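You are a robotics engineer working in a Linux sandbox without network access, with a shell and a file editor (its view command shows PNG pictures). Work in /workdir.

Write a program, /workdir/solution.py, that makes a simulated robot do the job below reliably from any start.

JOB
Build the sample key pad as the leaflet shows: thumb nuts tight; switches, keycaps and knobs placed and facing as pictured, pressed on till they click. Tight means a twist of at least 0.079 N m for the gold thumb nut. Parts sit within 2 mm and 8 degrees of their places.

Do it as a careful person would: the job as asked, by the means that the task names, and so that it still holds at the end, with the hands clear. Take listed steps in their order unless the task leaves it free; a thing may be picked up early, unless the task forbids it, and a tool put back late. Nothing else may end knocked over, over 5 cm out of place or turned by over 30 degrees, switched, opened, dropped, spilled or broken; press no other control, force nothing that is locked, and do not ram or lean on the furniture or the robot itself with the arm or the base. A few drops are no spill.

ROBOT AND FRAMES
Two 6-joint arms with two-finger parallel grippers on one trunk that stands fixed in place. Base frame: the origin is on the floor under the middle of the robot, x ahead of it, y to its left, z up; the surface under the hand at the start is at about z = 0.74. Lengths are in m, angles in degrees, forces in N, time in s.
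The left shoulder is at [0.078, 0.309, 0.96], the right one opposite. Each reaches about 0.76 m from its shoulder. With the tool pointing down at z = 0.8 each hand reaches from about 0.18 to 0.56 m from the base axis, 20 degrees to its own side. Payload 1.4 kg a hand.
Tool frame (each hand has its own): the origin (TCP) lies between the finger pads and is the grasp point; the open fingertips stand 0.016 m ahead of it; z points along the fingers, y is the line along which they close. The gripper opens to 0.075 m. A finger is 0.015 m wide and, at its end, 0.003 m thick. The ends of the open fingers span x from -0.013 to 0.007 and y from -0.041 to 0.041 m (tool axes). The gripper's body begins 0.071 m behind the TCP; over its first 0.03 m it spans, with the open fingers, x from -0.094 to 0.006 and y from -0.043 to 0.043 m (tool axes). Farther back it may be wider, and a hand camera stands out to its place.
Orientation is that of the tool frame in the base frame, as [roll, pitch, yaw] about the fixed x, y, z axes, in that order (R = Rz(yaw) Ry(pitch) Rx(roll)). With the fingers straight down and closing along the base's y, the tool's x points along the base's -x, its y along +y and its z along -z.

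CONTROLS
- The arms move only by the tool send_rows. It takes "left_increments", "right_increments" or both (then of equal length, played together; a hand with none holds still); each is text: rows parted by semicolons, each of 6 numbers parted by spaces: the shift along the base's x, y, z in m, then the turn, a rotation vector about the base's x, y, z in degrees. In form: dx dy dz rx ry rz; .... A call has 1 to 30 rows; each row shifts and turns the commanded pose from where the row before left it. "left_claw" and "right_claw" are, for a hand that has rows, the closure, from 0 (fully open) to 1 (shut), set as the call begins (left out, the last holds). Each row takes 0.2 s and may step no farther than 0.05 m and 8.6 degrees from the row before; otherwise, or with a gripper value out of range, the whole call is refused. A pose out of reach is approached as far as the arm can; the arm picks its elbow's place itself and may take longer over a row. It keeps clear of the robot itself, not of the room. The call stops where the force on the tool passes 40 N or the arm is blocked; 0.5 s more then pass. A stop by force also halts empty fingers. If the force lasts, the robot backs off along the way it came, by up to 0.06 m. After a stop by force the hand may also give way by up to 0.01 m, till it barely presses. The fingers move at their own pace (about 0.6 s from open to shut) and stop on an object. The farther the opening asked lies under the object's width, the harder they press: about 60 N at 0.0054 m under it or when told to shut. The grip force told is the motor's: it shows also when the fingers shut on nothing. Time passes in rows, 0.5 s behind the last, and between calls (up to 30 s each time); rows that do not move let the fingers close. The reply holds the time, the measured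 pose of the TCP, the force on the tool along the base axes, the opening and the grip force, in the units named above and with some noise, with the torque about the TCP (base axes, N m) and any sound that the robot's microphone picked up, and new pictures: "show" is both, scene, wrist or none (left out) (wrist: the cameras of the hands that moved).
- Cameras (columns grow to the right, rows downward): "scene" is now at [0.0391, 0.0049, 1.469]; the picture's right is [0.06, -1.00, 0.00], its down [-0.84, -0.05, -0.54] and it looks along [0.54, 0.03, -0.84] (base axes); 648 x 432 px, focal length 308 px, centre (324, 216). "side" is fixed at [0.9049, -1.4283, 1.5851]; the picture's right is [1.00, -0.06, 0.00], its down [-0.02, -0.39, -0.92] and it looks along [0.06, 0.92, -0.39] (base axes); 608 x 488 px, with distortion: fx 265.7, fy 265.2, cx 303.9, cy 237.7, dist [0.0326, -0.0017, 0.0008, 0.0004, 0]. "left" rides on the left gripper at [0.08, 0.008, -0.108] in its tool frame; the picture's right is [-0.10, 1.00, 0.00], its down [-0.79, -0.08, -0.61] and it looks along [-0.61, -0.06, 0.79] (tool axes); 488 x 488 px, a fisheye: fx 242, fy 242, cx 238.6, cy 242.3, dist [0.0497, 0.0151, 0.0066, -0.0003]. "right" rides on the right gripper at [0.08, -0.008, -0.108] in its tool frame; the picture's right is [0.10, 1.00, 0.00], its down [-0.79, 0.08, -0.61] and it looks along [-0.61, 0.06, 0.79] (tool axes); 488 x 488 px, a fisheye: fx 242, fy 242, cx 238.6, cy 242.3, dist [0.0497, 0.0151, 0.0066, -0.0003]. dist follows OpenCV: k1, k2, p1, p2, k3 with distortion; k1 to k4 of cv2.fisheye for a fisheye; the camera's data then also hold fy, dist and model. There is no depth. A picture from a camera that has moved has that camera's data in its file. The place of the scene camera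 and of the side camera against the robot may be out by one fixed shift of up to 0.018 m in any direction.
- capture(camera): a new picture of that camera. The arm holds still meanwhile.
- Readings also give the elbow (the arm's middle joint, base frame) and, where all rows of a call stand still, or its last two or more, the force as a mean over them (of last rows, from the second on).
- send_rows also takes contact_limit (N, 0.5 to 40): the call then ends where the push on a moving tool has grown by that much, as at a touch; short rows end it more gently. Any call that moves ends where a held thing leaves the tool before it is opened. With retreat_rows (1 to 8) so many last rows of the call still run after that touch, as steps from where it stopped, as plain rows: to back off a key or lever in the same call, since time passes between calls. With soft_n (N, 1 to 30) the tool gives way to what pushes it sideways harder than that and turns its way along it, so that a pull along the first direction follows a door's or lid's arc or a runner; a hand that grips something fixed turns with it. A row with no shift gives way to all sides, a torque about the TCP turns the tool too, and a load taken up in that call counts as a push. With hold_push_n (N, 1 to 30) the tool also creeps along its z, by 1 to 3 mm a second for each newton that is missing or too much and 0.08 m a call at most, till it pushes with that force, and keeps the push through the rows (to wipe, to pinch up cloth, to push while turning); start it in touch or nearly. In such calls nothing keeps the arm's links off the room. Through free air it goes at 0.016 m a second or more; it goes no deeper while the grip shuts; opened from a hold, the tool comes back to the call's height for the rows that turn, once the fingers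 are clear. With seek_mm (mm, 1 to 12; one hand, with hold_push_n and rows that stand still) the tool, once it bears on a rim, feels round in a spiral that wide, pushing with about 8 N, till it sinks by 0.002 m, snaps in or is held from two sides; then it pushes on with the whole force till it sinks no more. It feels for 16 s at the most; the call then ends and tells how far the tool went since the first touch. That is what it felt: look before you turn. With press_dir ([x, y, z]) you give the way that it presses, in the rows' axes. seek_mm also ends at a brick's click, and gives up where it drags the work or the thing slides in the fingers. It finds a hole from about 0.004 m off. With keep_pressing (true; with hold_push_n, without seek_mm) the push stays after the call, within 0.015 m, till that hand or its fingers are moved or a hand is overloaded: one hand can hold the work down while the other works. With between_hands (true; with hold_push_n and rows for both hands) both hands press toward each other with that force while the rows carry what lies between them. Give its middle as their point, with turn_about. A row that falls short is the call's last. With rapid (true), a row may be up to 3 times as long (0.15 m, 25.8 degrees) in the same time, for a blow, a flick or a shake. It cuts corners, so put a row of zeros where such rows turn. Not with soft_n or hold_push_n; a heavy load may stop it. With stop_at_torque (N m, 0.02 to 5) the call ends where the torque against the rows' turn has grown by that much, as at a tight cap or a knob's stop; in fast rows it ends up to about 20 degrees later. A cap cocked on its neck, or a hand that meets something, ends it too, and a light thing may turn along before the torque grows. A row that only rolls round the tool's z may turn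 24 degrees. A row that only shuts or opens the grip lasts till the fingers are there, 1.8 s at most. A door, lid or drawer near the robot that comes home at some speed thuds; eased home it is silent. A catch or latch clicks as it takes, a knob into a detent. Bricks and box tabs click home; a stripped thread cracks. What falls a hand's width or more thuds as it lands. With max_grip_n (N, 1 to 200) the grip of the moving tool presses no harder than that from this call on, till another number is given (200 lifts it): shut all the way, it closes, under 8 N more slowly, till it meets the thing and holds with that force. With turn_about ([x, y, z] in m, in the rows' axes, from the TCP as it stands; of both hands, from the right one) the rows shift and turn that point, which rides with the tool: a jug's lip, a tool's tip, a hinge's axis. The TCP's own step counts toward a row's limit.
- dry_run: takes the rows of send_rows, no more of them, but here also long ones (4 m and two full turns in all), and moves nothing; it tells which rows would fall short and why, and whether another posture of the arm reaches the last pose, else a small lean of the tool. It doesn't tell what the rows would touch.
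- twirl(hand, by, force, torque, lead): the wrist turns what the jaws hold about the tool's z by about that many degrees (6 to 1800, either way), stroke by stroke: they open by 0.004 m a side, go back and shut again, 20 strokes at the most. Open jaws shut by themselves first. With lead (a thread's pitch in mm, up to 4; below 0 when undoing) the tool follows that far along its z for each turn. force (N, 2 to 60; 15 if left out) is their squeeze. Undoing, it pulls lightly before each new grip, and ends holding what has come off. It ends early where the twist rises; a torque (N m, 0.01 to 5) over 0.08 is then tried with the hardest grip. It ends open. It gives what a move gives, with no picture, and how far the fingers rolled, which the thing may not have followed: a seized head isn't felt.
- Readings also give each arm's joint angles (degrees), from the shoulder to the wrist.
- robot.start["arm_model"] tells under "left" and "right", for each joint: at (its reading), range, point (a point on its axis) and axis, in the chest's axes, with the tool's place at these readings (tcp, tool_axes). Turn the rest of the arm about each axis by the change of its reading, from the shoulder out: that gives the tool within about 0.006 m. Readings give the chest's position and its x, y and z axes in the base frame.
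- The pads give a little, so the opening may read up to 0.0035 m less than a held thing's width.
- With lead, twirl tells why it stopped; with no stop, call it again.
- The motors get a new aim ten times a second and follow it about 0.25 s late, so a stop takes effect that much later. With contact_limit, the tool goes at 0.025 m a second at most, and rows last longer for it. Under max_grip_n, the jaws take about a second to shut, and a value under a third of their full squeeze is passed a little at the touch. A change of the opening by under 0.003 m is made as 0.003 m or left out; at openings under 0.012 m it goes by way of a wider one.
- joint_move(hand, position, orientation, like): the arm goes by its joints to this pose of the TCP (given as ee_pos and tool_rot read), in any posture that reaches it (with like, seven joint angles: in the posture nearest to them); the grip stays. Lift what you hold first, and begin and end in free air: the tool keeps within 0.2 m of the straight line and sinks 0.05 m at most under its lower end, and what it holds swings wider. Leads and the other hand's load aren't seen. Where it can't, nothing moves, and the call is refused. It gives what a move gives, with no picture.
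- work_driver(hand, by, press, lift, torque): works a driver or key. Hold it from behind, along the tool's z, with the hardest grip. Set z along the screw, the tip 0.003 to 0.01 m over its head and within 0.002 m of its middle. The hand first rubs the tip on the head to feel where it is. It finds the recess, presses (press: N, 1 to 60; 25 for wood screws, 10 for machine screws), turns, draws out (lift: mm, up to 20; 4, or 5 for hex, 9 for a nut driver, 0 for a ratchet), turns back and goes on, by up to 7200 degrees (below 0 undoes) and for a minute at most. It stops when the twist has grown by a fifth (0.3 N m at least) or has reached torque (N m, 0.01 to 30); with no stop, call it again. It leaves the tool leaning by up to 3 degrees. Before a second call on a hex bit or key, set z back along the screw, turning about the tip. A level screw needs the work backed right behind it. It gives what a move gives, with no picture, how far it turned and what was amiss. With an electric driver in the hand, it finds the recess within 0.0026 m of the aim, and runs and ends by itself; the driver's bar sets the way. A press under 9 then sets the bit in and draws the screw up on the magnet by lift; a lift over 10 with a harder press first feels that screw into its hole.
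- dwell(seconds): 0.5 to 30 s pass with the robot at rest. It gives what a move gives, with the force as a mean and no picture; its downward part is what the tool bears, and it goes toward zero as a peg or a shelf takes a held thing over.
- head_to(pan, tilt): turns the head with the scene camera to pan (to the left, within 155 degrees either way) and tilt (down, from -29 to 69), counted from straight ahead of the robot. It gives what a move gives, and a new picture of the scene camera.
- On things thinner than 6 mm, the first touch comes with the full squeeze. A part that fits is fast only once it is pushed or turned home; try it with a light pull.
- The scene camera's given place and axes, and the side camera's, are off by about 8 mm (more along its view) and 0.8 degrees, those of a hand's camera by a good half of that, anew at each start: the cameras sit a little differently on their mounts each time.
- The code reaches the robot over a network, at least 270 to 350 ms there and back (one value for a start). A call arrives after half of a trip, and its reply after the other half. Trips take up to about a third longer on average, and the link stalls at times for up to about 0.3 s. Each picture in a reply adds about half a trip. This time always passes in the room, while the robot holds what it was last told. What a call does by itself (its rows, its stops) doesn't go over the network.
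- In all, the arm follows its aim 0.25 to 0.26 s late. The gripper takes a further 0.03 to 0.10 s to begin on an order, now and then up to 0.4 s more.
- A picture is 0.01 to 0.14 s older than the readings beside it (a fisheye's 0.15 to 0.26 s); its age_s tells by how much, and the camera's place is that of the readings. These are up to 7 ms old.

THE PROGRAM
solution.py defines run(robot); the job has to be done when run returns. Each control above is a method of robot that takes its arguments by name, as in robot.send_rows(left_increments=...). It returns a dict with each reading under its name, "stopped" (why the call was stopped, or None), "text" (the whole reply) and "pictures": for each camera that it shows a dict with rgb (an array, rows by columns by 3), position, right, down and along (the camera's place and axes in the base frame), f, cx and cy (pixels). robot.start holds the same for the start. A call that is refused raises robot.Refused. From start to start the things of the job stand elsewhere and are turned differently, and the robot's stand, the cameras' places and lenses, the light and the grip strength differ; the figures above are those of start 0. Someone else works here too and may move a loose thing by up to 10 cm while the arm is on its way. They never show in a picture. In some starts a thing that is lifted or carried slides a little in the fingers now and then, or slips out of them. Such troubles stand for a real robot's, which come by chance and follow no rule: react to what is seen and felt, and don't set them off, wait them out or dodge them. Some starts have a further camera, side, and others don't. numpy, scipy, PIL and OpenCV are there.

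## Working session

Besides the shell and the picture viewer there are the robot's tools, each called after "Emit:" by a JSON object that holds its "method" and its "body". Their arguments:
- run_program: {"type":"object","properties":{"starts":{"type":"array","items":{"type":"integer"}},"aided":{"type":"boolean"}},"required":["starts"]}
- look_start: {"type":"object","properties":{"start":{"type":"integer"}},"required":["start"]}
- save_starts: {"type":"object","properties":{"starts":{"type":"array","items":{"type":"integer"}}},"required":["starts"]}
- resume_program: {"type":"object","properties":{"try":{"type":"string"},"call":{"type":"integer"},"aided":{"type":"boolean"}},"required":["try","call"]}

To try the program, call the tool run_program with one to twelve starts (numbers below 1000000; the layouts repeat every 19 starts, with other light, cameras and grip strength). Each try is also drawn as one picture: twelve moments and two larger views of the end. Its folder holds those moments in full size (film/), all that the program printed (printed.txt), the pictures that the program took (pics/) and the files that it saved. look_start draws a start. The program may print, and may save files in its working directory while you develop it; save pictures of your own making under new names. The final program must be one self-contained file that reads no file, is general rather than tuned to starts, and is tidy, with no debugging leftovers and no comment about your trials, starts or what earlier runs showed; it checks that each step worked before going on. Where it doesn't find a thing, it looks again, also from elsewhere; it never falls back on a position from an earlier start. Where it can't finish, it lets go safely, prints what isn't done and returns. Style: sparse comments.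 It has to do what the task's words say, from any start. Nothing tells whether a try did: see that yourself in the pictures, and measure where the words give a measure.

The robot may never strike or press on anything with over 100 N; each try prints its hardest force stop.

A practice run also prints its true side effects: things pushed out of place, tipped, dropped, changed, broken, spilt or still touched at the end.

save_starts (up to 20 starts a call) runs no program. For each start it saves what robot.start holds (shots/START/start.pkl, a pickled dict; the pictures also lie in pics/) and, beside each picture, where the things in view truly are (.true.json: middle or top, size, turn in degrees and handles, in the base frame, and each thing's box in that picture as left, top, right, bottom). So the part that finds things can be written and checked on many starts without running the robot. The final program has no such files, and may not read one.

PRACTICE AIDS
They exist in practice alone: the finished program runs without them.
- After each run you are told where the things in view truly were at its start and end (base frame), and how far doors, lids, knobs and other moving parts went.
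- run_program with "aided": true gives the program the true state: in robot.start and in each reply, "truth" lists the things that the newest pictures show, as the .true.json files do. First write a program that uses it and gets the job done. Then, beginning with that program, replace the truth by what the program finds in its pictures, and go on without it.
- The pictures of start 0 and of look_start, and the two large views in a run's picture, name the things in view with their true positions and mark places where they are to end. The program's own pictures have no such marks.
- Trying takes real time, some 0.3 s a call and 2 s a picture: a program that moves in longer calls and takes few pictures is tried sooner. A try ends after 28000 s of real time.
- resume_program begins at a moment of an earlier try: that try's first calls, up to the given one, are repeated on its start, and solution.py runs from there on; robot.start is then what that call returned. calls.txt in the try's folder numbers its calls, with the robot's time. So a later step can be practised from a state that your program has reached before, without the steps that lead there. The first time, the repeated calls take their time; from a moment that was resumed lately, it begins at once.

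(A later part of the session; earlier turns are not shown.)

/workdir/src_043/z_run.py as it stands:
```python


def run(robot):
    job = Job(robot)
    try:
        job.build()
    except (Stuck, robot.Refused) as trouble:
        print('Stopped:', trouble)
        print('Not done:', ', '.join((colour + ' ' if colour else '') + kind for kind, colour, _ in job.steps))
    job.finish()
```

```bash
cd /workdir; cat src/g_bench.py src/f_plan.py
```

```text
# ---------------------------------------------------------------- finding things

SURVEY = [(.40, .32, .91, 0, 0, 0), (.52, .38, .91, 0, 15, 0), (.56, .22, .91, -10, 25, 0),
          (.50, .04, .90, -80, 0, 20), (.36, -.02, .89, -80, 0, 0), (.38, .12, .89, -10, 0, -10)]
GOOD = .62


def hand_points(width):
    """Points on the fingers, on the gripper's body and on its camera, in the tool frame."""
    rings = ((16, -5.3, 2.7), (8, -11.4, 4.2), (0, -17.4, 5.6), (-11, -25.6, 7.6), (-30, -32.7, 14.8), (-50, -58, 22))
    fingers = [(x, side * (width / MM / 2 + out), z) for z, far, thick in rings
               for x in np.linspace(far, 6.5, 5) for out in (0, thick) for side in (-1, 1)]
    body = list(product(range(-94, 10, 17), range(-45, 46, 15), [-71]))
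    return np.array(fingers + body + list(product((45, 65, 85), (-25, 0, 25), (-95, -125)))) * MM


class Bench:
    """What is known of the bench, and the looking and moving about that tell it."""

    def __init__(self, robot):
        self.arms, self.ready = [Arm(robot, 'left'), Arm(robot, 'right')], []
        self.calibration = Calibration(self.arms)
        self.base, self.board, self.plate = self.long = [Thing(kind) for kind in LENGTHS]
        self.small = [Thing('cap', c) for c in CAPS] + [Thing('switch', c) for c in SWITCHES] + \
            [Thing(*kind) for kind in (('nut', 'gold'), ('knob', 'silver')) * 2]
        self.tops = np.where(GRID[..., 0] < .18, .13, .08).astype(np.float32)

    def lying_about(self, but=None):
        return [t for t in self.long + self.small if t.T is not None and t is not but]

    def solids(self, view, things):
        return [s for t in things for s in moved(t.shape.solids, inv(view.eye) @ t.T)]

    def heights(self, but=None):
        """How high things stand over each cell: the parts as known, all else as carved out of the pictures."""
        for thing in self.lying_about():
            if not thing.long or abs(thing.T[2, 3] - TABLE) < .004 and tilt_of(thing.T) < 3:
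                self.tops[footprint(carry(thing.T, thing.corners), .008 if thing.long else .011)] = 0
        parts = np.zeros_like(self.tops)
        bodies = [carry(t.T, s[2]) for t in self.lying_about(but) for s in t.shape.solids]
        for V in sorted(bodies, key=lambda V: V[:, 2].max()):
            cv2.fillConvexPoly(parts, grid_hull(V), max(V[:, 2].max() - TABLE, .002))
        own = but is not None and but.T is not None and footprint(carry(but.T, but.corners), .004)
        return np.maximum(parts, np.where(own, np.float32(0), self.tops))

    def travel(self, arm, T, claw=None):
        """Up, across and down to T, no higher than what is on the way calls for. The other arm makes room."""
        self.park(self.arms[arm is self.arms[0]])
        self.cross(arm, T, claw)

    def cross(self, arm, T, claw=None):
        tops = TABLE + cv2.dilate(self.heights(), disc(.01))
        points = hand_points(max(arm.width, claw or 0))
        if arm.held:
            points = np.vstack([points, carry(arm.hold, arm.held.outline)])
        for attempt in range(3):
            now, way = arm.tool(), [T]
            if np.hypot(*(T - now)[:2, 3]) > .015 or np.linalg.norm(offset(now, T)[3:]) > .15:
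                for level in TABLE + np.arange(.04, .2, .012):
                    a, b = arm.above(now, level), arm.above(T, level)
                    start = arm.solve(a, arm.q)
                    X = np.array([carry(arm.tool(q), points) for q in arm.path(arm.q if start is None else start, b, .03)])
                    if (X[..., 2] - tops[cells(X)]).min() > .012:
                        break
                way = [S for S, end in ((a, now), (b, T)) if not close(S, end, 2, 1)] + way
            try:
                return arm.go(*way, step=.04 / (1 + attempt), claw=claw)
            except Stuck:
                if attempt == 2 or not arm.stopped or arm.dropped():
                    raise

    def park(self, arm):
        T = pose([.26, arm.sign * .42, .97], facing(arm.sign * 20))
        if np.linalg.norm((arm.tool() - T)[:3, 3]) > .04:
            self.cross(arm, T)

    def tour(self, arm):
        views = []
        for x, y, z, heading, pitch, roll in SURVEY:
            T = pose([x, y * arm.sign, z], facing(heading * arm.sign, pitch, roll * arm.sign))
            if arm.reaches(T) is not None:
                self.travel(arm, T, None if arm.held else OPEN)
                views.append(arm.steady_snap())
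        return views

    def look(self, arm, point, swing=0, lean=0, height=.23):
        """A list with a picture of the point, or none if the arm has no such view of it."""
        T = arm.viewpoint(point, swing, lean, height)
        if T is None:
            return []
        self.travel(arm, T, None if arm.held else OPEN)
        return [arm.steady_snap()]

    def spot_long(self, view, thing):
        """The best fit of a long part anywhere in the picture, or None."""
        bare = thing is self.base and self.board.seat is None
        kinds = LENGTHS if thing is self.base and not bare else [thing.kind]
        poses = [T for T in Plan(view).long_parts(*kinds) if not bare or label_side(view, T) >= 0]
        for rolls in ([0], [-30, -15, 15, 30])[:2 - (thing is self.base)]:
            fits = [view.locate(thing.shape, T @ pose(R=rx(roll)), spread(4, 5, 3, 4 if len(kinds) == 1 else 10), view.hand)
                    for T in poses for roll in rolls]
            fits = [f for f in fits if f.quality > (GOOD if len(kinds) == 1 else .5)
                    and (not bare or label_side(view, f.T) > 0)]
            if fits:
                return max(fits, key=lambda f: f.quality)
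        return None

    def spot_small(self, views, things, least=GOOD, reach=.38, tipped=False, area=None):
        """Look for these small parts at the spots of their colours, nearest first."""
        spots, tried = [], []
        for view in views:
            plan = Plan(view, 7 * MM, self.solids(view, [t for t in self.long if t.T is not None]))
            spots += [(np.linalg.norm(point - plan.eye[:3, 3]), strength, view, colour, point)
                      for colour in {t.colour for t in things} for strength, point in plan.blobs(colour, least < GOOD)
                      if area is None or area[cells(point)]]
        for far, _, view, colour, point in sorted(spots, key=lambda s: s[0] - .3 * s[1]):
            thing = next((t for t in things if t.colour == colour and t.T is None), None)
            if thing is None or far > reach or sum(c == colour and apart(p, point) < .012 for c, p in tried) > 1:
                continue
            others = [t.place for t in self.small if t.T is not None]
            if any(apart(p, point) < .01 for p in others + thing.decoys) or len(tried) > (12 if tipped else 150):
                continue
            tried.append((colour, point))
            score, fit = thing.identify(view, point, thing.spec.rests if tipped else [0])
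            T = thing.seen(view, fit)
            if score > least and all(apart(p, T[:3, 3]) > .012 for p in others):
                thing.rests(T)

    def recalibrate(self, rounds=2, scale=12):
        self.calibration.solve(rounds, scale)
        for thing in self.lying_about():
            thing.T = thing.mark.T

    def calibrate(self, views, gate):
        """Find the long parts in the pictures and fit the arms' errors to them. One off by the gate has been moved."""
        things, seen = [t for t in self.long if t.seat is None], set()
        for view in views:
            for thing in things:
                fit = self.spot_long(view, thing)
                if fit:
                    if thing.T is None or not close(thing.T, view.eye @ fit.T, gate, 15):
                        thing.rests(view.eye @ fit.T)
                    self.calibration.add(view, thing.mark, fit)
                    seen.add((view, thing))
        for scale in (1e4, 300):
            self.recalibrate(2, scale)
        for sigma in (spread(4, 1.5), spread(2, .7)):
            for view, thing in product(views, things):
                if thing.T is not None and (view, thing) not in seen:
                    fit = view.locate(thing.shape, inv(view.eye) @ thing.T, sigma, view.hand)
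                    if fit.quality > GOOD and fit.count > 100:
                        self.calibration.add(view, thing.mark, fit)
                        seen.add((view, thing))
            self.recalibrate(3)

    def survey(self, views):
        """Find the small parts in the pictures, fit the arms' errors to them too, and map what else stands about."""
        seen = set()
        for sigma in (spread(4, .5, 5, 2), spread(2, .3, 4, 1)):
            self.spot_small(views, [t for t in self.small if t.T is None and t.seat is None])
            for view, thing in product(views, self.lying_about()):
                if not thing.long and (view, thing) not in seen and np.linalg.norm(thing.place - view.eye[:3, 3]) < .3:
                    fit = view.locate(thing.shape, inv(view.eye) @ thing.T, sigma, view.hand, 2)
                    if fit.quality > .55 and fit.count > 60:
                        self.calibration.add(view, thing.mark, fit)
                        seen.add((view, thing))
            self.recalibrate(3)
        self.map(views)

    def map(self, views):
        for view in views:
            Plan(view).carve(self.tops, self.solids(view, self.lying_about()))

    def hunt(self, thing, views):
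        """Look more closely at the patches of a long part's colour till it is found. Returns the new pictures."""
        extra, tried = [], []
        patches = [(c, v.arm) for v in views for c in Plan(v).patches(thing.kind) if 250 < len(c) < 3500]
        for patch, arm in sorted(patches, key=lambda p: abs(len(p[0]) - 2100)):
            point = np.r_[patch.mean(0), TABLE]
            if sum(apart(point, p) < .06 for p in tried) < 2 and len(tried) < 8:
                tried.append(point)
                extra += self.look(arm, point, (0, -60)[len(tried) % 2], height=.26)
                if extra and self.spot_long(extra[-1], thing):
                    break
        return extra

    def get_bearings(self, arm):
        """Look over this arm's side of the bench and calibrate the arm on what lies there."""
        views = self.tour(arm)
        arm.find_fingers(views)
        for thing in self.long:
            if thing.T is None and thing.seat is None and not any(self.spot_long(v, thing) for v in views):
                views += self.hunt(thing, views)
        self.calibrate(views, 55)
        looks = [(self.plate, -80, 0), (self.plate, 30, 25), (self.board, 60, 0), (self.board, -50, 20),
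                 (self.base, 70, 15), (self.base, 0, -10), (self.base, -70, 0), (self.base, -30, 25)]
        near = [v for thing, swing, lean in looks if thing.T is not None and apart(thing.place, arm.pivots[0]) < .66
                for v in self.look(arm, thing.place, swing, lean, .19)]
        self.calibrate(near, 30)
        arm.find_fingers(views + near)
        self.survey(views + near)
        self.ready.append(arm)

    def spot(self, views, thing, thorough):
        """Whether a thing that was lost shows in these pictures."""
        self.map(views)
        for view in views:
            fit = thing.long and self.spot_long(view, thing)
            if fit:
                thing.rests(view.eye @ fit.T)
        for least, tipped in ((GOOD, False), (GOOD, True), (.5, False), (.5, True))[:4 if thorough else 2]:
            if thing.T is None and not thing.long:
                self.spot_small(views, [thing], least, .4, tipped)
                if thing.T is not None and not self.second_look(thing):
                    thing.decoys.append(thing.place)
                    thing.T = None
        return thing.T is not None

    def second_look(self, thing):
        """Whether the small part shows at the same place from other sides, as a picture of one would not."""
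        arm, point = self.spotter(thing.place), thing.place * [1, 1, 0] + TABLE * UP
        for swing in (45, -45, 100, -100):
            for view in self.look(arm, point, swing, 0, .21):
                score, fit = thing.identify(view, point, thing.spec.rests[1:] if thing.tipped else [0])
                if score > .52 and apart(carry(thing.seen(view, fit), thing.middle), point) < .012:
                    return True
        return False

    def census(self, views, area):
        """Take note of the small parts that show in the area but were not known to lie there."""
        self.map(views)
        loose = [t for t in self.small if t.seat is None]
        strangers = list({t.name: Thing(t.kind, t.colour) for t in loose}.values())
        for tipped in (False, True):
            self.spot_small(views, strangers, .55, tipped=tipped, area=area)
        for new in strangers:
            if new.T is not None:
                alike = [t for t in loose if t.name == new.name]
                min(alike, key=lambda t: 0 if t.T is None else apart(t.place, new.place)).rests(new.T)

    def spotter(self, point):
        return min(self.ready, key=lambda arm: apart(arm.pivots[0], point) - bool(arm.held))

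    def search(self, thing, last=None):
        """Find a thing: near where it was last, else anywhere on the bench, and again from other sides."""
        thing.T, thing.decoys = None, thing.decoys[-3:]
        arms = [arm for arm in self.ready if arm.held] or self.ready
        if last is not None:
            arm = self.spotter(last)
            for swing, height in ((0, .22), (70, .26), (-70, .26)):
                if self.spot(self.look(arm, last, swing, 0, height), thing, False):
                    return
        for arm in arms:
            views = self.tour(arm)
            if self.spot(views + (self.hunt(thing, views) if thing.long else []), thing, False):
                return
        for arm, x in product(arms, (.3, .47, .64)):
            views = [v for y in (.44, .26, .08) for v in self.look(arm, np.array([x, y * arm.sign, TABLE]), 60 - 200 * y)]
            if self.spot(views, thing, True):
                return
        raise Stuck('cannot find the ' + thing.name)

    def see(self, view, thing, sigma):
        """A fit of the thing near where it is believed to be."""
        near = [t for t in self.lying_about(thing) if t.long or apart(t.place, thing.place) < .12]
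        if thing.tipped or thing in (self.board, self.plate):
            sigma = np.r_[[sigma[0]] * 3, [sigma[5]] * 3]
        return view.locate(thing.shape, inv(view.eye) @ thing.T, sigma, view.hand + self.solids(view, near))

    def confirm(self, arm, thing):
        """Look at the thing under the hand till a picture bears out the one before. Returns whether it is there."""
        for misses in range(4):
            view = arm.snap()
            fit = self.see(view, thing, spread(4, .4, 3 if thing.long else 6, 1.5))
            score = fit.quality
            if not thing.long:
                score = thing.judge(view, fit)
                for tilts in ([0], thing.spec.rests[1:])[:misses]:
                    if score < .55:
                        score, fit = max((score, fit), thing.identify(view, thing.place * [1, 1, 0] + TABLE * UP, tilts),
                                         key=lambda f: f[0])
            if score > .5 - .04 * misses:
                T = thing.seen(view, fit)
                if close(thing.T, T, 4, 6):
                    if not close(thing.mark.T, T, 7, 8):
                        thing.rests(T)
                    self.calibration.add(view, thing.mark, fit)
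                    self.recalibrate(1)
                    thing.T = thing.seen(view, fit)
                    return True
                thing.T = T
        return False


# ---------------------------------------------------------------- the bench from above

CELL = 2 * MM
BENCH = np.array([[.16, -.56], [.78, .58]])
GRID = np.stack(np.meshgrid(*(np.arange(a, b, CELL) for a, b in BENCH.T), indexing='ij'), -1)
LEAFLET = .65  # beyond this, what is white may be the upright leaflet
LENGTHS = dict(base=(190, 50, 9), board=(186, 44, 2), plate=(188, 46, 4))
# Against the bench: log brightness, log red over green, log blue over green.
TINTS = dict(red=(-1., .97, -.01), brown=(-.8, .44, -.19), blue=(-.6, -.27, .51), yellow=(-.16, .3, -.87),
             white=(0, .12, .04), green=(-.28, -.57, -.36), orange=(-.5, .63, -.5), grey=(-.26, .08, .1),
             gold=(-.3, .25, -.48), silver=(-.05, .08, .09))
NEUTRAL = np.float32([.12, .06])


def disc(radius):
    n = 2 * int(round(radius / CELL)) + 1
    return cv2.getStructuringElement(cv2.MORPH_ELLIPSE, (n, n))


def cells(points):
    """The grid indices under points."""
    i = ((points[..., :2] - BENCH[0]) / CELL).round().astype(int).clip(0, np.array(GRID.shape[:2]) - 1)
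    return i[..., 0], i[..., 1]


def grid_hull(points):
    return cv2.convexHull(np.c_[cells(points)[::-1]].astype(np.int32))


def footprint(points, margin):
    mask = cv2.fillConvexPoly(np.zeros(GRID.shape[:2], np.uint8), grid_hull(points), 1)
    return cv2.dilate(mask, disc(margin)) > 0


def tint(colour):
    r, g, b = np.moveaxis(np.log(np.maximum(colour, 1e-3)), -1, 0)
    return np.stack([g, r - g, b - g], -1)


def unlike(tints, colour):
    """The squared distance from a colour, in spreads. Glare pales a colour but keeps its hue."""
    mean = np.float32(TINTS[colour])
    d, strength = tints - mean, np.linalg.norm(mean[1:] - NEUTRAL)
    a, b = (mean[1:] - NEUTRAL) / strength
    return (d[..., 0] / .35) ** 2 + ((a * d[..., 1] + b * d[..., 2]) / (.2 * strength + .03)) ** 2 + \
        ((b * d[..., 1] - a * d[..., 2]) / (.09 * strength + .03)) ** 2


def is_bare(tints):
    return (np.abs(tints[..., 0]) < .6) & (np.hypot(tints[..., 1], tints[..., 2]) < .06)


def covered(view, solids, margin=4):
    """The pixels that these solids cover."""
    mask = np.zeros(view.rgb.shape[:2], np.uint8)
    for _, _, V in solids:
        V = V[::1 + len(V) // 20]
        a, b = np.triu_indices(len(V), 1)
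        P = (V[a] + np.linspace(0, 1, 9)[:, None, None] * (V[b] - V[a])).reshape(-1, 3)
        P = P[unit(P)[:, 2] > .3]
        if len(P):
            cv2.fillConvexPoly(mask, cv2.convexHull(view.project(P).round().astype(np.int32)), 1)
    return cv2.dilate(mask, np.ones((2 * margin + 1,) * 2, np.uint8))


class Plan:
    """A picture laid flat on the bench, its colours counted in units of the bench's own."""

    def __init__(self, view, height=5 * MM, masked=()):
        self.view, self.eye, self.level = view, view.eye, TABLE + height
        self.mask = covered(view, view.hand) | covered(view, masked, 2)
        uv, self.seen = self.pixels(self.level)
        rgb = view.sample(smoothed(view), uv)
        self.bench = np.median(rgb[self.seen], 0) if self.seen.any() else np.float32([130] * 3)
        self.colour = rgb / self.bench
        self.tints = tint(self.colour)

    def pixels(self, level):
        X = carry(inv(self.eye), np.dstack([GRID, np.full(GRID.shape[:2], level)])).astype(np.float32)
        uv = self.view.project(X)
        steep = np.linalg.norm(X, axis=2) < 2.1 * (self.eye[2, 3] - level)
        return uv, steep & self.view.inside(uv) & (self.view.sample(self.mask, uv, cv2.INTER_NEAREST) == 0)

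    def patches(self, *kinds):
        """The cells of each patch that has the colours of these long parts."""
        r, g, b = self.colour.transpose(2, 0, 1)
        masks = dict(base=(r > 1.6 * g) & (r > 2.2 * b) & (r > .6), board=(b > 1.2 * g) & (b > 1.22 * r),
                     plate=(g < .62) & (r < 1.5 * b) & (b < 1.5 * r) & (b > .9 * g))
        mask = np.any([masks[kind] for kind in kinds], 0) & self.seen
        mask = cv2.morphologyEx(mask.astype(np.uint8), cv2.MORPH_CLOSE, disc(8 * MM))
        mask = cv2.morphologyEx(mask, cv2.MORPH_OPEN, disc(12 * MM))
        count, labels = cv2.connectedComponents(mask | cv2.dilate(mask, disc(16 * MM)) & ~self.seen)
        return [GRID[(labels == k) & (mask > 0)].astype(np.float32) for k in range(1, count)]

    def long_parts(self, *kinds):
        """Rough poses in the camera's frame of the patches that also have the size of the first."""
        length, width, top = np.array(LENGTHS[kinds[0]]) * MM
        for patch in self.patches(*kinds):
            centre, size, angle = cv2.minAreaRect(patch)
            scale = length / (max(size) + CELL)
            if .8 < scale < 1.2 and .7 < min(size) * scale / width < 1.4:
                middle = self.eye[:3, 3] + scale * (np.r_[centre, self.level] - self.eye[:3, 3])
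                for half in (0, 180):
                    yield inv(self.eye) @ pose(middle - top * UP, rz(angle + half + 90 * (size[1] > size[0])))

    def blobs(self, colour, anywhere):
        """The strength and the place of each small spot of this colour; unless anywhere, only near bare bench."""
        mask = ((unlike(self.tints, colour) < 8) & self.seen).astype(np.float32)
        score = cv2.GaussianBlur(mask, (0, 0), 2.5) - cv2.GaussianBlur(mask, (0, 0), 8)
        peaks = (score > .3) & (score == cv2.dilate(score, np.ones((13, 13), np.uint8))) & (GRID[..., 0] < LEAFLET + .06)
        if not anywhere:
            peaks &= cv2.blur((is_bare(self.tints) & self.seen).astype(np.float32), (35, 35)) > .1
        return [(s, np.r_[p, TABLE]) for s, p in zip(score[peaks], GRID[peaks])]

    def carve(self, tops, parts):
        """Lower the map of heights wherever the picture shows, through the air, the bench or what is low on it."""
        t = tint(smoothed(self.view) / self.bench)
        bare, low = (cv2.erode(cv2.medianBlur(mask.astype(np.uint8), 5), np.ones((3, 3), np.uint8)) for mask in (
            is_bare(t), is_bare(t) | (unlike(t, 'white') < 16) | covered(self.view, parts, 2)))
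        for height in (0, .006, .012, .018, .032, .055):
            uv, seen = self.pixels(TABLE + height)
            free = self.view.sample(bare, uv, cv2.INTER_NEAREST) > 0
            if height > .015:
                ahead = (GRID[..., 0] - self.eye[0, 3]) * height / (self.eye[2, 3] - TABLE - height)
                free |= (self.view.sample(low, uv, cv2.INTER_NEAREST) > 0) & (GRID[..., 0] + ahead < LEAFLET)
            tops[free & seen] = np.minimum(tops[free & seen], height)


@lru_cache(4)
def bench_colour(view):
    return Plan(view).bench
```

```bash
cd /workdir; cat src/f_things.py src/z_run.py; cat dev.py; cat exp/trace.py; cat mk.sh sm.py pk.py f.sh
```

```text
# ---------------------------------------------------------------- the parts

ARROW = np.array([[0, -3.4], [1, 0], [0, 3.4]])
SYMBOLS = dict(white=[ARROW * [-4.5, 1] + [x, 0] for x in (0, 4.3)], green=[ARROW * [6.8, 1] - [2.9, 0]],
               orange=[square(2.5, 6.8, x) for x in (-1.95, 1.95)],
               grey=[ARROW * [5.9, 1] - [3.6, 0], square(2, 6.8, 2.7)])
SWITCHES, CAPS = ('red', 'brown', 'blue', 'yellow'), ('white', 'green', 'orange', 'grey')
FACE = np.stack(np.meshgrid(*[np.linspace(-5.5, 5.5, 23)] * 2), -1)
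PATCH = np.array(list(product(np.arange(-17, 17.1, 1.1), repeat=2))) * MM
# In mm: the heights of its middle, of the fingertips on it and of its top, and its width where it is gripped.
# In degrees: the turn between grips, and the tilts at which it can lie. In N: its weight.
Kind = namedtuple('Kind', 'middle tips top width period rests weight')
KINDS = dict(base=Kind(7, 2.5, DECK, 50, 180, [0], 5.7), board=Kind(5, 2.2, BOARD_THICK, 12, 90, [0], .3),
             plate=Kind(3, .5, PLATE_THICK, 46, 180, [0], .6), nut=Kind(7.5, .8, 13.8, 13.5, 15, [0, 90, 180], 0),
             switch=Kind(7.5, 5.5, 10.8, 15.4, 90, [0, 76, 90, 145], 0),
             cap=Kind(5.5, .8, 10.5, 18, 90, [0, 90, 180], 0), knob=Kind(8, .8, 16, 18, 15, [0, 90, 180], 0))
GRIP_SPOTS = dict(base=(0, -20, 20), board=SHAFTS, plate=(0, -20, 20))


def upright(T, z=TABLE):
    return pose([T[0, 3], T[1, 3], z], rz(yaw_of(T)))


def colours(view, T, points):
    """The picture's colours at points of a thing (mm), and whether the hand leaves each in sight."""
    X = carry(T, np.asarray(points, float) * MM)
    uv = view.project(X)
    shown = view.inside(uv) & ~hidden(view.hand, X, MM)
    return view.sample(smoothed(view), uv[:, None])[:, 0], shown


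def patch(view, middle):
    """A grid of points across the line of sight about this one, their tints, and whether each is in sight."""
    across = unit(np.cross(middle, [0, 1, 0]))
    X = middle + PATCH @ [across, np.cross(unit(middle), across)]
    c, shown = colours(view, np.eye(4), X / MM)
    return X, tint(c / bench_colour(view)), shown


def label_side(view, T):
    """Above zero if the base's white label shows where this pose has it, below if it shows opposite."""
    spots = np.array([[x, -22, DECK] for x in range(-72, -25, 4)])
    (a, seen_a), (b, seen_b) = (colours(view, T, spots * [s, s, 1]) for s in (1, -1))
    white = [np.median(c[s, 2] / c[s, 0]) > .6 if s.sum() > 2 else None for c, s in ((a, seen_a), (b, seen_b))]
    return sum(sign * (2 * w - 1) for sign, w in zip((1, -1), white) if w is not None)


def symbol(colour):
    image = np.zeros((89, 89), np.float32)
    for outline in SYMBOLS[colour]:
        cv2.fillConvexPoly(image, (outline * 8 + 44).round().astype(np.int32), -1 if colour == 'white' else 1)
    return cv2.GaussianBlur(image, (0, 0), 5)[::4, ::4].ravel()


class Thing:
    """A part. T is where it lies (None if unknown or in a hand); seat is its place on the base, once fitted."""

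    def __init__(self, kind, colour=None):
        self.kind, self.colour, self.name = kind, colour, (colour + ' ' if colour else '') + kind
        self.shape, self.spec, self.long = SHAPES[kind], KINDS[kind], kind in LENGTHS
        self.corners, self.middle = self.shape.corners(), self.spec.middle * MM * UP
        self.outline = self.shape.points[::7 if self.long else 12]
        self.opening = (self.spec.width + (16 if self.spec.width > 20 else 12)) * MM
        self.symmetry = 180 if colour == 'orange' else dict(switch=90, nut=1, knob=1).get(kind, 360)
        self.T = self.mark = self.seat = None
        self.missed, self.decoys = [], []

    @property
    def place(self):
        return carry(self.T, self.middle)

    @property
    def tipped(self):
        return not self.long and tilt_of(self.T) > 30

    def rests(self, T):
        self.T = T
        if self.kind in ('board', 'plate') or self.tipped:
            self.mark = Landmark(T, LOOSE)
        else:
            self.mark = Landmark(upright(T), FLAT if self.long else STANDING)

    def rest(self, tilt):
        """The tilt at which it comes to lie if let go at this one."""
        return min(self.spec.rests, key=lambda rest: abs(rest - tilt))

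    def lying(self, point, R):
        """The pose with this turn in which it lies at the point."""
        return pose(point - [*(R @ self.middle)[:2], (self.corners @ R[2]).min()], R)

    def aligned(self, T, like):
        """Of the poses in which it looks the same as at T, the one nearest to like."""
        return T @ pose(R=rz(-round(yaw_of(inv(like) @ T) / self.symmetry) * self.symmetry))

    def seen(self, view, fit, floor=TABLE):
        """Its pose by a fit. A picture hardly tells how far off a small part is, but that lies on the floor given."""
        if self.T is not None and self.T[:3, 2] @ (view.eye @ fit.T)[:3, 2] > .9:
            fit.T = self.aligned(fit.T, inv(view.eye) @ self.T)
        T = view.eye @ fit.T
        ray = unit(carry(T, self.middle) - view.eye[:3, 3])
        low = floor - carry(T, self.corners)[:, 2].min()
        return T if self.long else pose(ray * low * ray[2] / (ray[2] ** 2 + .06)) @ T

    def regions(self, view, T):
        """The tints that show on its body, on a switch's foot and stem, and round about it."""
        X, tints, shown = patch(view, carry(T, self.middle))
        solids = moved(self.shape.solids, T)
        core, exact, grown, wide = (depths(solids, X, grow * MM) for grow in (-.7, 0, 1, 3.5))
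        body = int(self.kind == 'switch')
        masks = [core[k] < np.delete(grown, k, 0).min(0, initial=9) for k in (body, 0)]
        masks += [exact.argmin(0) > 1, (grown.min(0) > 9) & (wide.min(0) < 9)]
        return [tints[mask & shown] for mask in masks] if shown[masks[0]].sum() > .5 * masks[0].sum() else None

    def centred(self, view, point):
        """The place on the bench under the middle of what shows near the point in its colour, or black."""
        eye = view.eye
        for _ in range(2):
            X, tints, shown = patch(view, carry(inv(eye), point + self.middle))
            own = (unlike(tints, self.colour) < 10) | (tints[:, 0] < -.7) & (self.kind == 'switch')
            own &= shown & (np.hypot(*PATCH.T) < .014)
            if own.any():
                ray = eye[:3, :3] @ X[own].mean(0)
                point = eye[:3, 3] + ray * (TABLE + self.middle[2] - eye[2, 3]) / ray[2] - self.middle
        return point

    def judge(self, view, fit):
        """How well a fit bears out this small part. Turns a keycap's fit the way its symbol points."""
        regions = self.regions(view, fit.T)
        if regions is None or fit.count < 20:
            return 0
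        body, foot, stem, around = regions
        score = fit.quality + .05 - .5 * (unlike(body, self.colour) > 10).mean() - \
            .5 * (unlike(around, self.colour) < 9).sum() / (len(around) + 1)
        tilt = tilt_of(view.eye @ fit.T)
        score -= .04 * (tilt > 30) + .01 * max(0, abs(tilt - self.rest(tilt)) - 8)
        if self.kind == 'switch':
            not_black = (foot[:, 0] > -.6) | (unlike(foot, self.colour) < 10)
            pale = np.hypot(*(stem[:, 1:] - NEUTRAL).T) < .75 * np.median(np.hypot(*(body[:, 1:] - NEUTRAL).T))
            return score - .4 * not_black.sum() / (len(foot) + 20) + .2 * (pale.sum() + 2) / (len(stem) + 4) - .1
        if tilt > 30 or unit(inv(fit.T)[:3, 3])[2] < .42:
            return score - .04 - .15 * (tilt > 150)
        face = np.dstack([FACE, np.full((23, 23), self.spec.top)]).reshape(-1, 3)
        c, shown = colours(view, fit.T, face * ([1, 1, 1] if self.kind == 'cap' else [.7, .7, 1]))
        if shown.mean() < .8:
            return 0
        light = np.log(c[:, 2] + 6)
        if self.kind != 'cap':
            return score + .1 - min(.5, 2.5 * light[shown].std())
        turns = [np.rot90(np.arange(23 * 23).reshape(23, 23), -k).ravel() for k in range(4)]
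        match = [np.corrcoef(light[shown], symbol(self.colour)[i][shown])[0, 1]
                 for i in turns[:2 if self.colour == 'orange' else 4]]
        fit.T = fit.T @ pose(R=rz(90 * np.argmax(match)))
        return score + .8 * (np.nan_to_num(max(match)) - .8)

    def identify(self, view, point, tilts):
        """The score and the fit of this small part near the point, however it is turned."""
        fits, eye = [], inv(view.eye)
        point = self.centred(view, point) if any(tilts) else point
        for tilt in tilts:
            sigma = spread(3, 7) if tilt else spread(3, .3, 8, 1.5)
            for yaw in range(0, 360, 20) if tilt % 180 else range(0, self.spec.period, 23):
                T = eye @ self.lying(point, rz(yaw) @ ry(tilt))
                fit = view.locate(self.shape, T, sigma, view.hand, 1 if tilt else 2)
                fits.append((self.judge(view, fit), fit))
        return max(fits, key=lambda f: f[0])

    def grips(self, T):
        """The tool poses, in its own frame, in which to grip it when it lies at T; each with a cost."""
        tipped = not self.long and tilt_of(T) > 30
        middle, level = self.middle if self.long else .0075 * UP, np.eye(4)
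        if tipped:
            place = carry(T, self.middle)
            middle = (place[2] - TABLE) * UP
            level = inv(T) @ pose(place - middle, rz(yaw_of(T @ pose(R=rz(90))) - 90))
        spots, wide = GRIP_SPOTS.get(self.kind, [0]), self.spec.width > 20
        for x, heading, pitch, roll in product(spots, range(0, 360, 180 if tipped else self.spec.period),
                                               (0, 15, 30, 42, 49, 53, -15, -30), (0, -7, 7) if wide else [0]):
            for twist in (0, -15, 15, -30, 30) if self.kind in ('switch', 'cap') and pitch > 40 and not tipped else [0]:
                R = facing(heading + twist, pitch, roll)
                low = (self.spec.tips if self.long or not (pitch or tipped) else .8) * MM
                low -= min(R[2, 0] * corner for corner in (4.5 * MM, -7.3 * MM))
                tip = middle + [x * MM, 0, 0] + R[:, 2] * (low - middle[2]) / R[2, 2]
                cost = .3 * abs(pitch) + 4 * max(0, pitch - 44) + .5 * abs(x - spots[0]) + 4 * abs(roll) + abs(twist)
                yield cost, level @ pose(tip - R @ TIP, R)

    def squared(self, G):
        """The grip G once the shutting fingers have turned the part square to them."""
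        askew = np.degrees(np.arctan2(G[1, 1], G[0, 1]))
        return pose(R=rz(round(askew / self.spec.period) * self.spec.period - askew)) @ G if self.spec.period == 90 else G

    def raised(self, P, height):
        """The tool pose P, drawn back off it."""
        return pose(height * (self.T[:3, 2] if self.long else UP)) @ P


def run(robot):
    job = Job(robot)
    job.build()
    job.finish()
    if job.steps:
        print('Not done:', ', '.join((colour + ' ' if colour else '') + kind for kind, colour, _ in job.steps))


# ================================================================ DEV ONLY
import pickle, resource, os, time, traceback
np.set_printoptions(precision=2, suppress=True, linewidth=170)


class Rec:
    def __init__(self, robot):
        self.robot, self.start, self.Refused, self.n, self.log, self.truth = robot, robot.start, robot.Refused, 0, [], robot.start.get('truth')
        self.t = 0

    def __getattr__(self, name):
        if name.startswith('__'):

        def call(**kw):
            self.n += 1
            r = getattr(self.robot, name)(**kw)
            self.t = r.get('time_s', self.t)
            if r.get('truth'):
                self.truth = r['truth']
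            self.log.append((self.n, name, kw, {k: v for k, v in r.items() if k != 'pictures'}))
            extra = [l for l in r.get('text', '').split('\n') if l and not l.startswith(('stops so far', 'left_', 'right_', 'time_s', 'chest', 'head pan', 'left joints', 'right joints'))]
            if extra and name != 'capture':
                say('   >>', name, ' | '.join(extra)[:300])
            return r
        return call


REC = None
VIEWS = []


def say(*a):
    with open('dev.txt', 'a') as f:
        print('[%d %.0fs]' % (REC.n, REC.t), *a, file=f)


_snap = Arm.snap


def snap(self):
    v = _snap(self)
    v.n, v.fits = REC.n, []
    VIEWS.append(dict(n=REC.n, side=self.side, q=v.q, width=self.width, grip=self.grip.copy(), cal=self.cal.copy(), fits=v.fits))
    return v


Arm.snap = snap
_locate = View.locate


def locate(self, shape, T, sigma, blockers, *a, **k):
    f = _locate(self, shape, T, sigma, blockers, *a, **k)
    name = next((n for n, s in SHAPES.items() if s is shape), None)
    if name and hasattr(self, 'fits'):
        self.fits.append((name, T, f.T, f.quality, f.count))
    return f


View.locate = locate


_send = Arm.send
SENT = []


def send(self, commands, *a, **k):
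    text = _send(self, commands, *a, **k)
    r = self.reply
    SENT.append((REC.n, self.side, self.command.copy(), self.q.copy(), np.r_[r[self.side + '_ft_force'], r[self.side + '_ft_torque']]))
    return text


Arm.send = send


class Pk(pickle.Pickler):
    def persistent_id(self, o):
        if o is REC:
            return 'robot'
        for n, s in SHAPES.items():
            if o is s:
                return 'shape:' + n
        if isinstance(o, type) and globals().get(o.__name__) is o:
            return 'class:' + o.__name__


class Un(pickle.Unpickler):
    def persistent_load(self, k):
        return REC if k == 'robot' else SHAPES[k[6:]] if k.startswith('shape:') else globals()[k[6:]]


def checkpoint(job, name):
    with open('ck_%s.pkl' % name, 'wb') as f:
        Pk(f).dump((REC.n, job))
    say('checkpoint', name)


def restore(path):
    REC.n, job = Un(open(path, 'rb')).load()
    job.__dict__.setdefault('home', job.base.T)
    for a in job.arms:
        a.__dict__.setdefault('clicked', False)
    for t in job.long + job.small:
        for k, v in Thing(t.kind, t.colour).__dict__.items():
            if k not in t.__dict__ or k == 'spec':
                setattr(t, k, v)
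    return job


def dev_run(robot, main):
    global REC
    REC = Rec(robot)
    t0 = time.time()
    try:
        main(REC)
    except BaseException:
        say(traceback.format_exc())
        print(traceback.format_exc()[-600:])
    finally:
        print('calls', REC.n, 'pictures', len(VIEWS), 'sim', REC.t, 'MB', resource.getrusage(resource.RUSAGE_SELF).ru_maxrss // 1024, 'cpu', round(time.process_time()), 'real', round(time.time() - t0))
        start = {k: v for k, v in robot.start.items()}
        pickle.dump((start, REC.log, VIEWS), open('log.pkl', 'wb'))
        pickle.dump(SENT, open('sent.pkl', 'wb'))


def mmdeg(d):
    return np.r_[d[:3] / MM, np.degrees(d[3:])].round(1)


def trace(cls, name, after=None, before=None):
    old = getattr(cls, name)

    def new(self, *a, **k):
        b = before(self, *a, **k) if before else None
        r = old(self, *a, **k)
        if after:
            after(self, r, b, *a, **k)
        return r
    setattr(cls, name, new)


def desc(arm, P):
    h = yaw_of(P @ pose(R=rz(90))) - 90
    return '%s at %s swing %d tilt %d' % (arm.side, (P[:3, 3] / MM).round(), wrap(h - arm.bearing(P[:3, 3])), np.degrees(np.arccos(np.clip(-P[2, 2], -1, 1))))


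def true_of(thing):
    key = {'base': 'pad base', 'board': 'pad board', 'plate': 'switch plate'}.get(thing.kind) or thing.colour
    ts = [t for t in REC.truth or [] if key in t['name'] and (thing.long or thing.kind.replace('cap', 'keycap') in t['name'])]
    return [(t['centre'], t['yaw'], t['tilt']) for t in ts]


trace(Job, 'step', before=lambda s, *a: say('=== STEP', *a))
trace(Job, 'get_bearings', lambda s, r, b, arm: say('bearings', arm.side, np.degrees(arm.cal[:6]), 'missing', [t.name for t in s.long + s.small if t.T is None and t.seat is None],
                                                    'sightings', len(s.calibration.sightings), 'misfit', np.percentile(s.calibration.misfit, [50, 90])))
trace(Job, 'site', lambda s, r, b: say('site', r[0][:2, 3], yaw_of(r[0]), [t.name for t in r[1]]))
trace(Job, 'plan', lambda s, r, b, t, g: say('plan', t.name, 'tilt %d' % tilt_of(t.T), desc(r[0], t.T @ r[1]), 'clash %d' % s.clash_meter(t)(t.T @ r[1]), 'direct' if r[2] is None else 'via ' + desc(r[0], r[2] @ r[1])))
trace(Job, 'confirm', lambda s, r, b, arm, t: say('  confirm', t.name, r, 'pics', REC.n - b[1], 'q %.2f' % VIEWS[-1]['fits'][-1][3], 'moved', mmdeg(offset(b[0], t.T))), lambda s, arm, t: (t.T, REC.n))
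trace(Job, 'grip', before=lambda s, arm, t, G: say('  grip miss', ((carry(t.T @ G, TIP) - carry(arm.tool(), TIP)) / MM).round(1), 'q %.2f' % VIEWS[-1]['fits'][-1][3], 'floor %.1f' % ((carry(t.T, t.corners)[:, 2].min() - TABLE) / MM), 'tip %.1f' % ((fingertip(arm.tool(), t.opening) - TABLE) / MM)),
      after=lambda s, r, b, arm, t, G: say('  grip', r, 'w %.1f' % (arm.width / MM), *(['off', mmdeg(offset(np.eye(4), arm.hold @ t.squared(G)))] if r else [])))
trace(Job, 'see_held', lambda s, r, b, v: say('    held q', ['%.2f' % f[3] for f in v.fits[-2:]], mmdeg(offset(b, v.arm.hold))), lambda s, v: v.arm.hold)
trace(Job, 'see_pad', lambda s, r, b, v, *a: say('    pad', r and ('q %.2f' % r.quality, mmdeg(offset(s.base.T, v.eye @ r.T)))))
trace(Job, 'sight', lambda s, r, b, arm, seat, h=None: say('  sight', '' if h is None else 'T', 'layer', mmdeg(offset(s.base.T @ seat, r))[[0, 1, 5]], 'part', mmdeg(offset(r, arm.tool() @ arm.hold))))
trace(Job, 'peck', lambda s, r, b, arm, T, shift, rim, *a, **k: say('  peck aim', shift.round(1), 'landed', r[0].round(1), 'over rim %.1f' % (r[1] - rim), 'Fz %.1f' % arm.force[2]))
trace(Arm, 'press', lambda s, r, b, p, f: say('  press', f, 'Fz %.1f' % s.force[2], 'moved', ((s.tool() - b)[:3, 3] / MM).round(1)), lambda s, *a: s.tool())
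trace(Arm, 'spin', lambda s, r, b, st, ax, a0, a1, *a, **k: a1 < a0 and say('  spin %d %d' % (a0, a1), 'lag %.1f' % np.degrees(s.command[5] - s.q[5]), 'Tz', s.reply[s.side + '_ft_torque'][2], 'w %.1f' % (s.width / MM), 'at', ((s.tool() - st)[:3, 3] / MM).round(1)))
trace(Job, 'put', lambda s, r, b, arm, T: say('  put', b.name, mmdeg(offset(T, b.T))), lambda s, arm, T: arm.held)
trace(Job, 'search', lambda s, r, b, t, *a: say('  found', t.name, t.place, 'tilt %d' % tilt_of(t.T), true_of(t)), lambda s, t, *a: say('  SEARCH', t.name))
trace(Job, 'check', lambda s, r, b, arm, t, seat: say('  checked', t.name, arm.clicked, *(['q %.2f' % VIEWS[-1]['fits'][-1][3], mmdeg(offset(*VIEWS[-1]['fits'][-1][1:3]))] if REC.n > b else []), true_of(t), true_of(s.base)), lambda *a: REC.n)
Job.report = lambda s, e: isinstance(e, Stuck) or say('  ERROR', traceback.format_exc())
trace(Job, 'census', lambda s, r, b, *a: say('  census', [(t.name, t.place) for t in s.small if t.T is not b[t]]), lambda s, *a: {t: t.T for t in s.small})
CUR = {}
trace(Job, 'pick', before=lambda s, arm, t, G: CUR.update(G=G))
trace(Job, 'see', lambda s, r, b, v, t, sig: sig[0] < .0035 and say('    try q %.2f' % r.quality, 'arm', ((carry(t.T @ CUR['G'], TIP) - carry(v.arm.tool(), TIP)) / MM).round(1), 'fit', ((v.eye @ r.T - t.T)[:3, 3] / MM).round(1)))
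_init = Stuck.__init__
Stuck.__init__ = lambda s, m: (_init(s, m), say('  STUCK', m))[0]
_recover = Job.recover
LAST = [None]


def recover(self):
    if len(self.steps) != LAST[0]:
        LAST[0] = len(self.steps)
        checkpoint(self, '%02d' % (15 - len(self.steps)))
        if 15 - len(self.steps) >= UNTIL:
            raise KeyboardInterrupt
    _recover(self)


Job.recover = recover


def main(robot):
    job = restore(RESUME) if RESUME else Job(robot)
    try:
        job.build()
        if job.steps:
            print('Stopped:', job.steps[0])
            say('STOPPED', job.steps[0])
        if REC.truth and job.base.T is not None and not any(a.held for a in job.arms):
            job.look(job.arms[1], job.base.place, 0, 10, .2)
            say('FINAL', [(t['name'], t['centre'], t['yaw'], t['tilt']) for t in REC.truth])
        job.finish()
        say('END')
    except KeyboardInterrupt:
        pass


def run(robot):
    dev_run(robot, main)
#!/bin/sh
# mk.sh UNTIL [run/ck_NN] [extra.py]: dev build that stops before step UNTIL (0..16; 99 = all)
sh lib.sh
{ cat lib.py dev.py exp/trace.py; echo "UNTIL = $1"; if [ -n "$2" ]; then echo "RESUME = '/workdir/runs/$2.pkl'"; else echo "RESUME = None"; fi; [ -n "$3" ] && cat "$3"; } > solution.py
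python3 -m py_compile solution.py
# summary of runs: sm.py 039 [-v]
import sys,glob,re,numpy as np
WANT={'key pad board':(0,0,11,360),'switch plate':(0,0,5,360),'white':(-58,0,20,360),'green':(-38.95,0,20,360),'orange':(-19.9,0,20,180),'grey skip':(-.85,0,20,360)}
for d in sorted(glob.glob('/workdir/runs/%s_*'%sys.argv[1]),key=lambda d:int(d.split('start')[1])):
    try: L=open(d+'/dev.txt').read().split('\n')
    except OSError: print(d,'no dev.txt'); continue
    n=int(d.split('start')[1]); t=lambda l:int(re.match(r'\[\d+ (\d+)s',l).group(1))
    L2=[l for l in L if re.match(r'\[\d+ \d+s',l)]
    steps=[];cur=None
    for l in L2:
        if 'checkpoint' in l: cur=dict(t=t(l),p=0,g=0,f=0,tw=[],n=l.split()[-1]); steps.append(cur)
        elif cur:
            if ' peck ' in l: cur['p']+=1
            if ' grip True' in l: cur['g']+=1
            m=re.search(r'  press (\d+)',l)
            if m: cur['f']=int(m.group(1))
            m=re.search(r'spin \S+ \S+ lag (\S+)',l)
            if m: cur['tw'].append(m.group(1))
    s=' '.join('%dp%s'%(c['p'],'/%dN'%c['f'] if c['f'] else '/'+','.join(c['tw'][-2:])+'(%d)'%len(c['tw']) if c['tw'] else '') for c in steps[1:15] if c['p'])
    bad='no final'
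    for l in L2:
        if 'FINAL' in l:
            F=eval(l.split('FINAL ')[1]); b=[f for f in F if f[0]=='key pad base']
            if not b: continue
            b=b[0]; a=np.radians(b[2]); R=np.array([[np.cos(a),np.sin(a),0],[-np.sin(a),np.cos(a),0],[0,0,1]]); bad=[]; cnt=0
            for f in F:
                p=R@(np.array(f[1])-b[1])*1000; y=f[2]-b[2]
                w=next((v for k,v in WANT.items() if k in f[0]),None)
                if 'gold' in f[0]: w=(85*np.sign(p[0]),0,15,1)
                if 'knob' in f[0]: w=(28 if p[0]<42 else 56,0,18,1)
                if w:
                    cnt+=1
                    if np.abs(p-w[:3]).max()>2.1 or abs((y+w[3]/2)%w[3]-w[3]/2)>4 or f[3]>3: bad.append((f[0],p.round(),y,f[3]))
            bad='OK' if not bad and cnt==10 else 'BAD %d %s'%(cnt,bad)
    print('start %d (L%d) %ds %s grips %d |'%(n,n%19,t(L2[-1]),bad[:200],sum(c['g'] for c in steps)),s)
    ev=[re.sub(r'\s+',' ',l)[:110] for l in L if re.search(r'STUCK|SEARCH|STOPPED|Error|thud|pop|crack|grip False|False pics|stopped|blocked',l)]
    out=[]
    for e in ev:
        k=e.split('] ',1)[-1]
        if out and out[-1][1]==k: out[-1][2]+=1
        else: out.append([e,k,1])
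    for e,k,c in out[:int(sys.argv[2]) if len(sys.argv)>2 else 8]: print('     ',e,'x%d'%c if c>1 else '')
# pk.py run first last: pecks and presses with the truth (pad frame, mm from the seat)
import sys,re,pickle,numpy as np
run=sys.argv[1]; a,b=map(int,sys.argv[2:4])
log={e[0]:e for e in pickle.load(open(f'/workdir/runs/{run}/log.pkl','rb'))[1]}
key='none'
for l in open(f'/workdir/runs/{run}/dev.txt'):
    m=re.match(r'\[(\d+) ',l)
    if not m: continue
    n=int(m.group(1))
    if 'STEP' in l: k=l.split('STEP ')[1].split(); key={'board':'pad board','plate':'switch plate'}.get(k[0],k[1]); x=float(k[2]); z=dict(switch=11,cap=20,knob=18,nut=15,board=11,plate=5,base=0)[k[0]]
    if a<=n<=b and re.search('peck|  press|sight|snap|STUCK|STEP',l):
        s=''
        tr=log[n][3].get('truth') or []
        B=[t for t in tr if t['name']=='key pad base']; P=[t for t in tr if key in t['name']]
        if B and P and re.search('peck|press',l):
            B=B[0]; an=np.radians(B['yaw']); R=np.array([[np.cos(an),np.sin(an),0],[-np.sin(an),np.cos(an),0],[0,0,1]])
            d,t=min(((R@(np.array(t['centre'])-B['centre'])*1000-[x,0,z],t) for t in P),key=lambda e:np.linalg.norm(e[0]))
            s='TRUE %.0f %.0f %.0f yaw %d tilt %d'%(*d,(t['yaw']-B['yaw'])%360,t['tilt'])
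        print(n,re.sub(r'\s+',' ',l.split('] ',1)[1].replace("{'touching': True}",'T').replace('landed','ld').replace('over rim','h')).replace('[ ','[')[:75],s)
f () 
{ 
    awk -v a=$2 -v b=$3 '{n=substr($1,2)+0} n>=a && n<=b' runs/$1/dev.txt | grep -v "checkpoint" | cut -c1-${4:-165}
}
```

```bash
cd /workdir; for s in 87 86; do echo == $s; a=$(grep "checkpoint 10" runs/046_start$s/dev.txt | sed 's/\[//;s/ .*//'); python3 pk.py 046_start$s $a $((a+60)) | head -40; done
```

```text
== 87
416 === STEP cap green -38.95  
426  sight layer [-0.1 0.2 -0.1] part [-0.9 0. 16.7 0.7 0.4 0.7]  
427  peck aim [0. 5. 0.] ld [1.1 6.7 -0.2] h 0.3 Fz 7.6  TRUE -2 8 3 yaw 359 tilt 0
428  sight T layer [0.2 0.1 0. ] part [0.2 7.9 3.6 0.1 -0.2 -0.1]  
429  peck aim [-0.3 -0.5 0. ] ld [-2.2 -0.3 0. ] h 6.6 Fz 8.5  TRUE -3 -0 10 yaw 359 tilt 1
430  sight T layer [4.6 -0.6 0. ] part [-6.6 0.5 3.3 -0.2 0.3 -0.3]  
431  peck aim [0.7 -0.4 0. ] ld [-0.7 -0.5 0. ] h -6.0 Fz 4.6  TRUE 3 -1 3 yaw 0 tilt 1
432  press 10 Fz 10.9 moved [-1.7 -0.6 -1.6]  TRUE 3 -1 3 yaw 0 tilt 1
433  press 18 Fz 20.4 moved [-0.6 -0.8 -1.3]  TRUE 3 -1 3 yaw 0 tilt 1
434  press 24 Fz 25.8 moved [-1.6 0.1 -1.9]  TRUE 3 -1 3 yaw 0 tilt 1
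435  press 5 Fz 6.9 moved [1.5 -0.4 4. ]  TRUE 3 -1 3 yaw 0 tilt 1
436  sight T layer [5.1 -0.7 0. ] part [-1.3 -0.4 -3.4 -0.2 0.2 0.3]  
443  press 18 Fz 18.9 moved [-1. -0. -2.7]  TRUE 5 -2 1 yaw 0 tilt 30
444  press 24 Fz 24.3 moved [-0.9 -0.4 -1.2]  TRUE 5 -2 1 yaw 0 tilt 30
445  press 29 Fz 29.9 moved [-1.3 1.5 -2.7]  TRUE 5 -2 1 yaw 0 tilt 30
446  press 33 Fz 33.0 moved [-1.5 1. -4.1]  TRUE 5 -2 1 yaw 0 tilt 30
451  press 18 Fz 18.3 moved [-1.5 -0.3 -2.7]  TRUE 5 -2 1 yaw 359 tilt 30
452  press 24 Fz 24.5 moved [-0.2 0. -1.1]  TRUE 5 -2 1 yaw 0 tilt 30
453  press 29 Fz 30.0 moved [-1.8 1.2 -2.8]  TRUE 5 -2 1 yaw 0 tilt 30
454  press 33 Fz 34.1 moved [-1.3 0.6 -4. ]  TRUE 5 -1 1 yaw 0 tilt 30
459  press 18 Fz 20.2 moved [-1.4 -0.8 -2.7]  TRUE 5 -1 1 yaw 0 tilt 30
460  press 24 Fz 24.9 moved [-0.5 0.4 -1.5]  TRUE 5 -1 1 yaw 0 tilt 30
461  press 29 Fz 29.5 moved [-1.5 0.8 -2.1]  TRUE 5 -1 1 yaw 0 tilt 30
462  press 33 Fz 33.2 moved [-1.6 0.9 -4.4]  TRUE 5 -1 1 yaw 0 tilt 30
464 === STEP cap orange -19.9  
== 86
384 === STEP cap green -38.95  
393  sight layer [-0.1 0. 0. ] part [-1.1 -0.1 17.1 0.5 0.4 -0.8]  
394  peck aim [0. 5. 0.] ld [0.5 3.1 -0.2] h 5.8 Fz 8.4  TRUE -2 5 10 yaw 0 tilt 2
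395  sight T layer [4.1 -0.4 0. ] part [-4.8 4.5 3.3 -1.1 -0.3 -0.1]  
396  peck aim [-0.2 0.5 0. ] ld [-0.5 0.6 -0.1] h -5.6 Fz 3.6  TRUE 3 1 3 yaw 0 tilt 1
397  press 10 Fz 12.1 moved [-1.3 -0.7 -1.5]  TRUE 3 1 3 yaw 0 tilt 0
398  press 18 Fz 19.0 moved [-1. -0.7 -1.2]  TRUE 3 1 3 yaw 0 tilt 0
399  press 24 Fz 25.6 moved [-0.5 0.4 -1.4]  TRUE 3 1 3 yaw 0 tilt 0
400  press 5 Fz 7.1 moved [1.5 0.1 3.4]  TRUE 3 1 3 yaw 0 tilt 0
401  sight T layer [4.4 -0.8 -0. ] part [-1. 1. -3. 0.2 0.5 -0.1]  
409  press 18 Fz -0.2 moved [-21.7 0.4 -19.7]  TRUE 4 -133 -30 yaw 325 tilt 180
414  press 18 Fz 18.7 moved [-2.6 0.1 -6. ]  TRUE 4 -133 -30 yaw 325 tilt 180
415  press 24 Fz 25.6 moved [-1.3 -0.7 -1.4]  TRUE 4 -133 -30 yaw 325 tilt 180
416  press 29 Fz 29.0 moved [-1.3 1.7 -2.7]  TRUE 4 -133 -30 yaw 325 tilt 180
418  press 33 Fz 0.3 moved [0.4 3.9 6.2]  TRUE 4 -133 -30 yaw 325 tilt 180
423  press 18 Fz 17.1 moved [-1.2 -1.3 -5.6]  TRUE 4 -133 -30 yaw 325 tilt 180
424  press 24 Fz 25.2 moved [-1.3 1.4 -2.3]  TRUE 4 -133 -30 yaw 325 tilt 180
425  press 29 Fz 28.9 moved [-1.1 1. -3.8]  TRUE 4 -133 -30 yaw 325 tilt 180
427  press 33 Fz -0.1 moved [1. 3.4 8.6]  TRUE 4 -133 -30 yaw 325 tilt 180
429 === STEP cap orange -19.9  
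440  sight layer [0.3 -0.1 0.1] part [-0.7 -0.9 16.3 -0.3 0. 0.7]  
441  peck aim [0. -5. 0.] ld [-0. -5. 0.1] h 0.1 Fz 6.3  TRUE 1 5 3 yaw 0 tilt 2
442  sight T layer [0.8 -0.1 0.1] part [-0.9 -5. 3.2 0.5 0.2 0.9]  
443  peck aim [-0. -0. 0.] ld [0.2 0.3 0. ] h -2.7 Fz 6.0  TRUE -1 -1 1 yaw 0 tilt 1
444  >> send_rows heard: snap  
444  press 10 Fz 10.3 moved [-0.9 0.4 -2. ]  TRUE -0 -0 0 yaw 0 tilt 2
```

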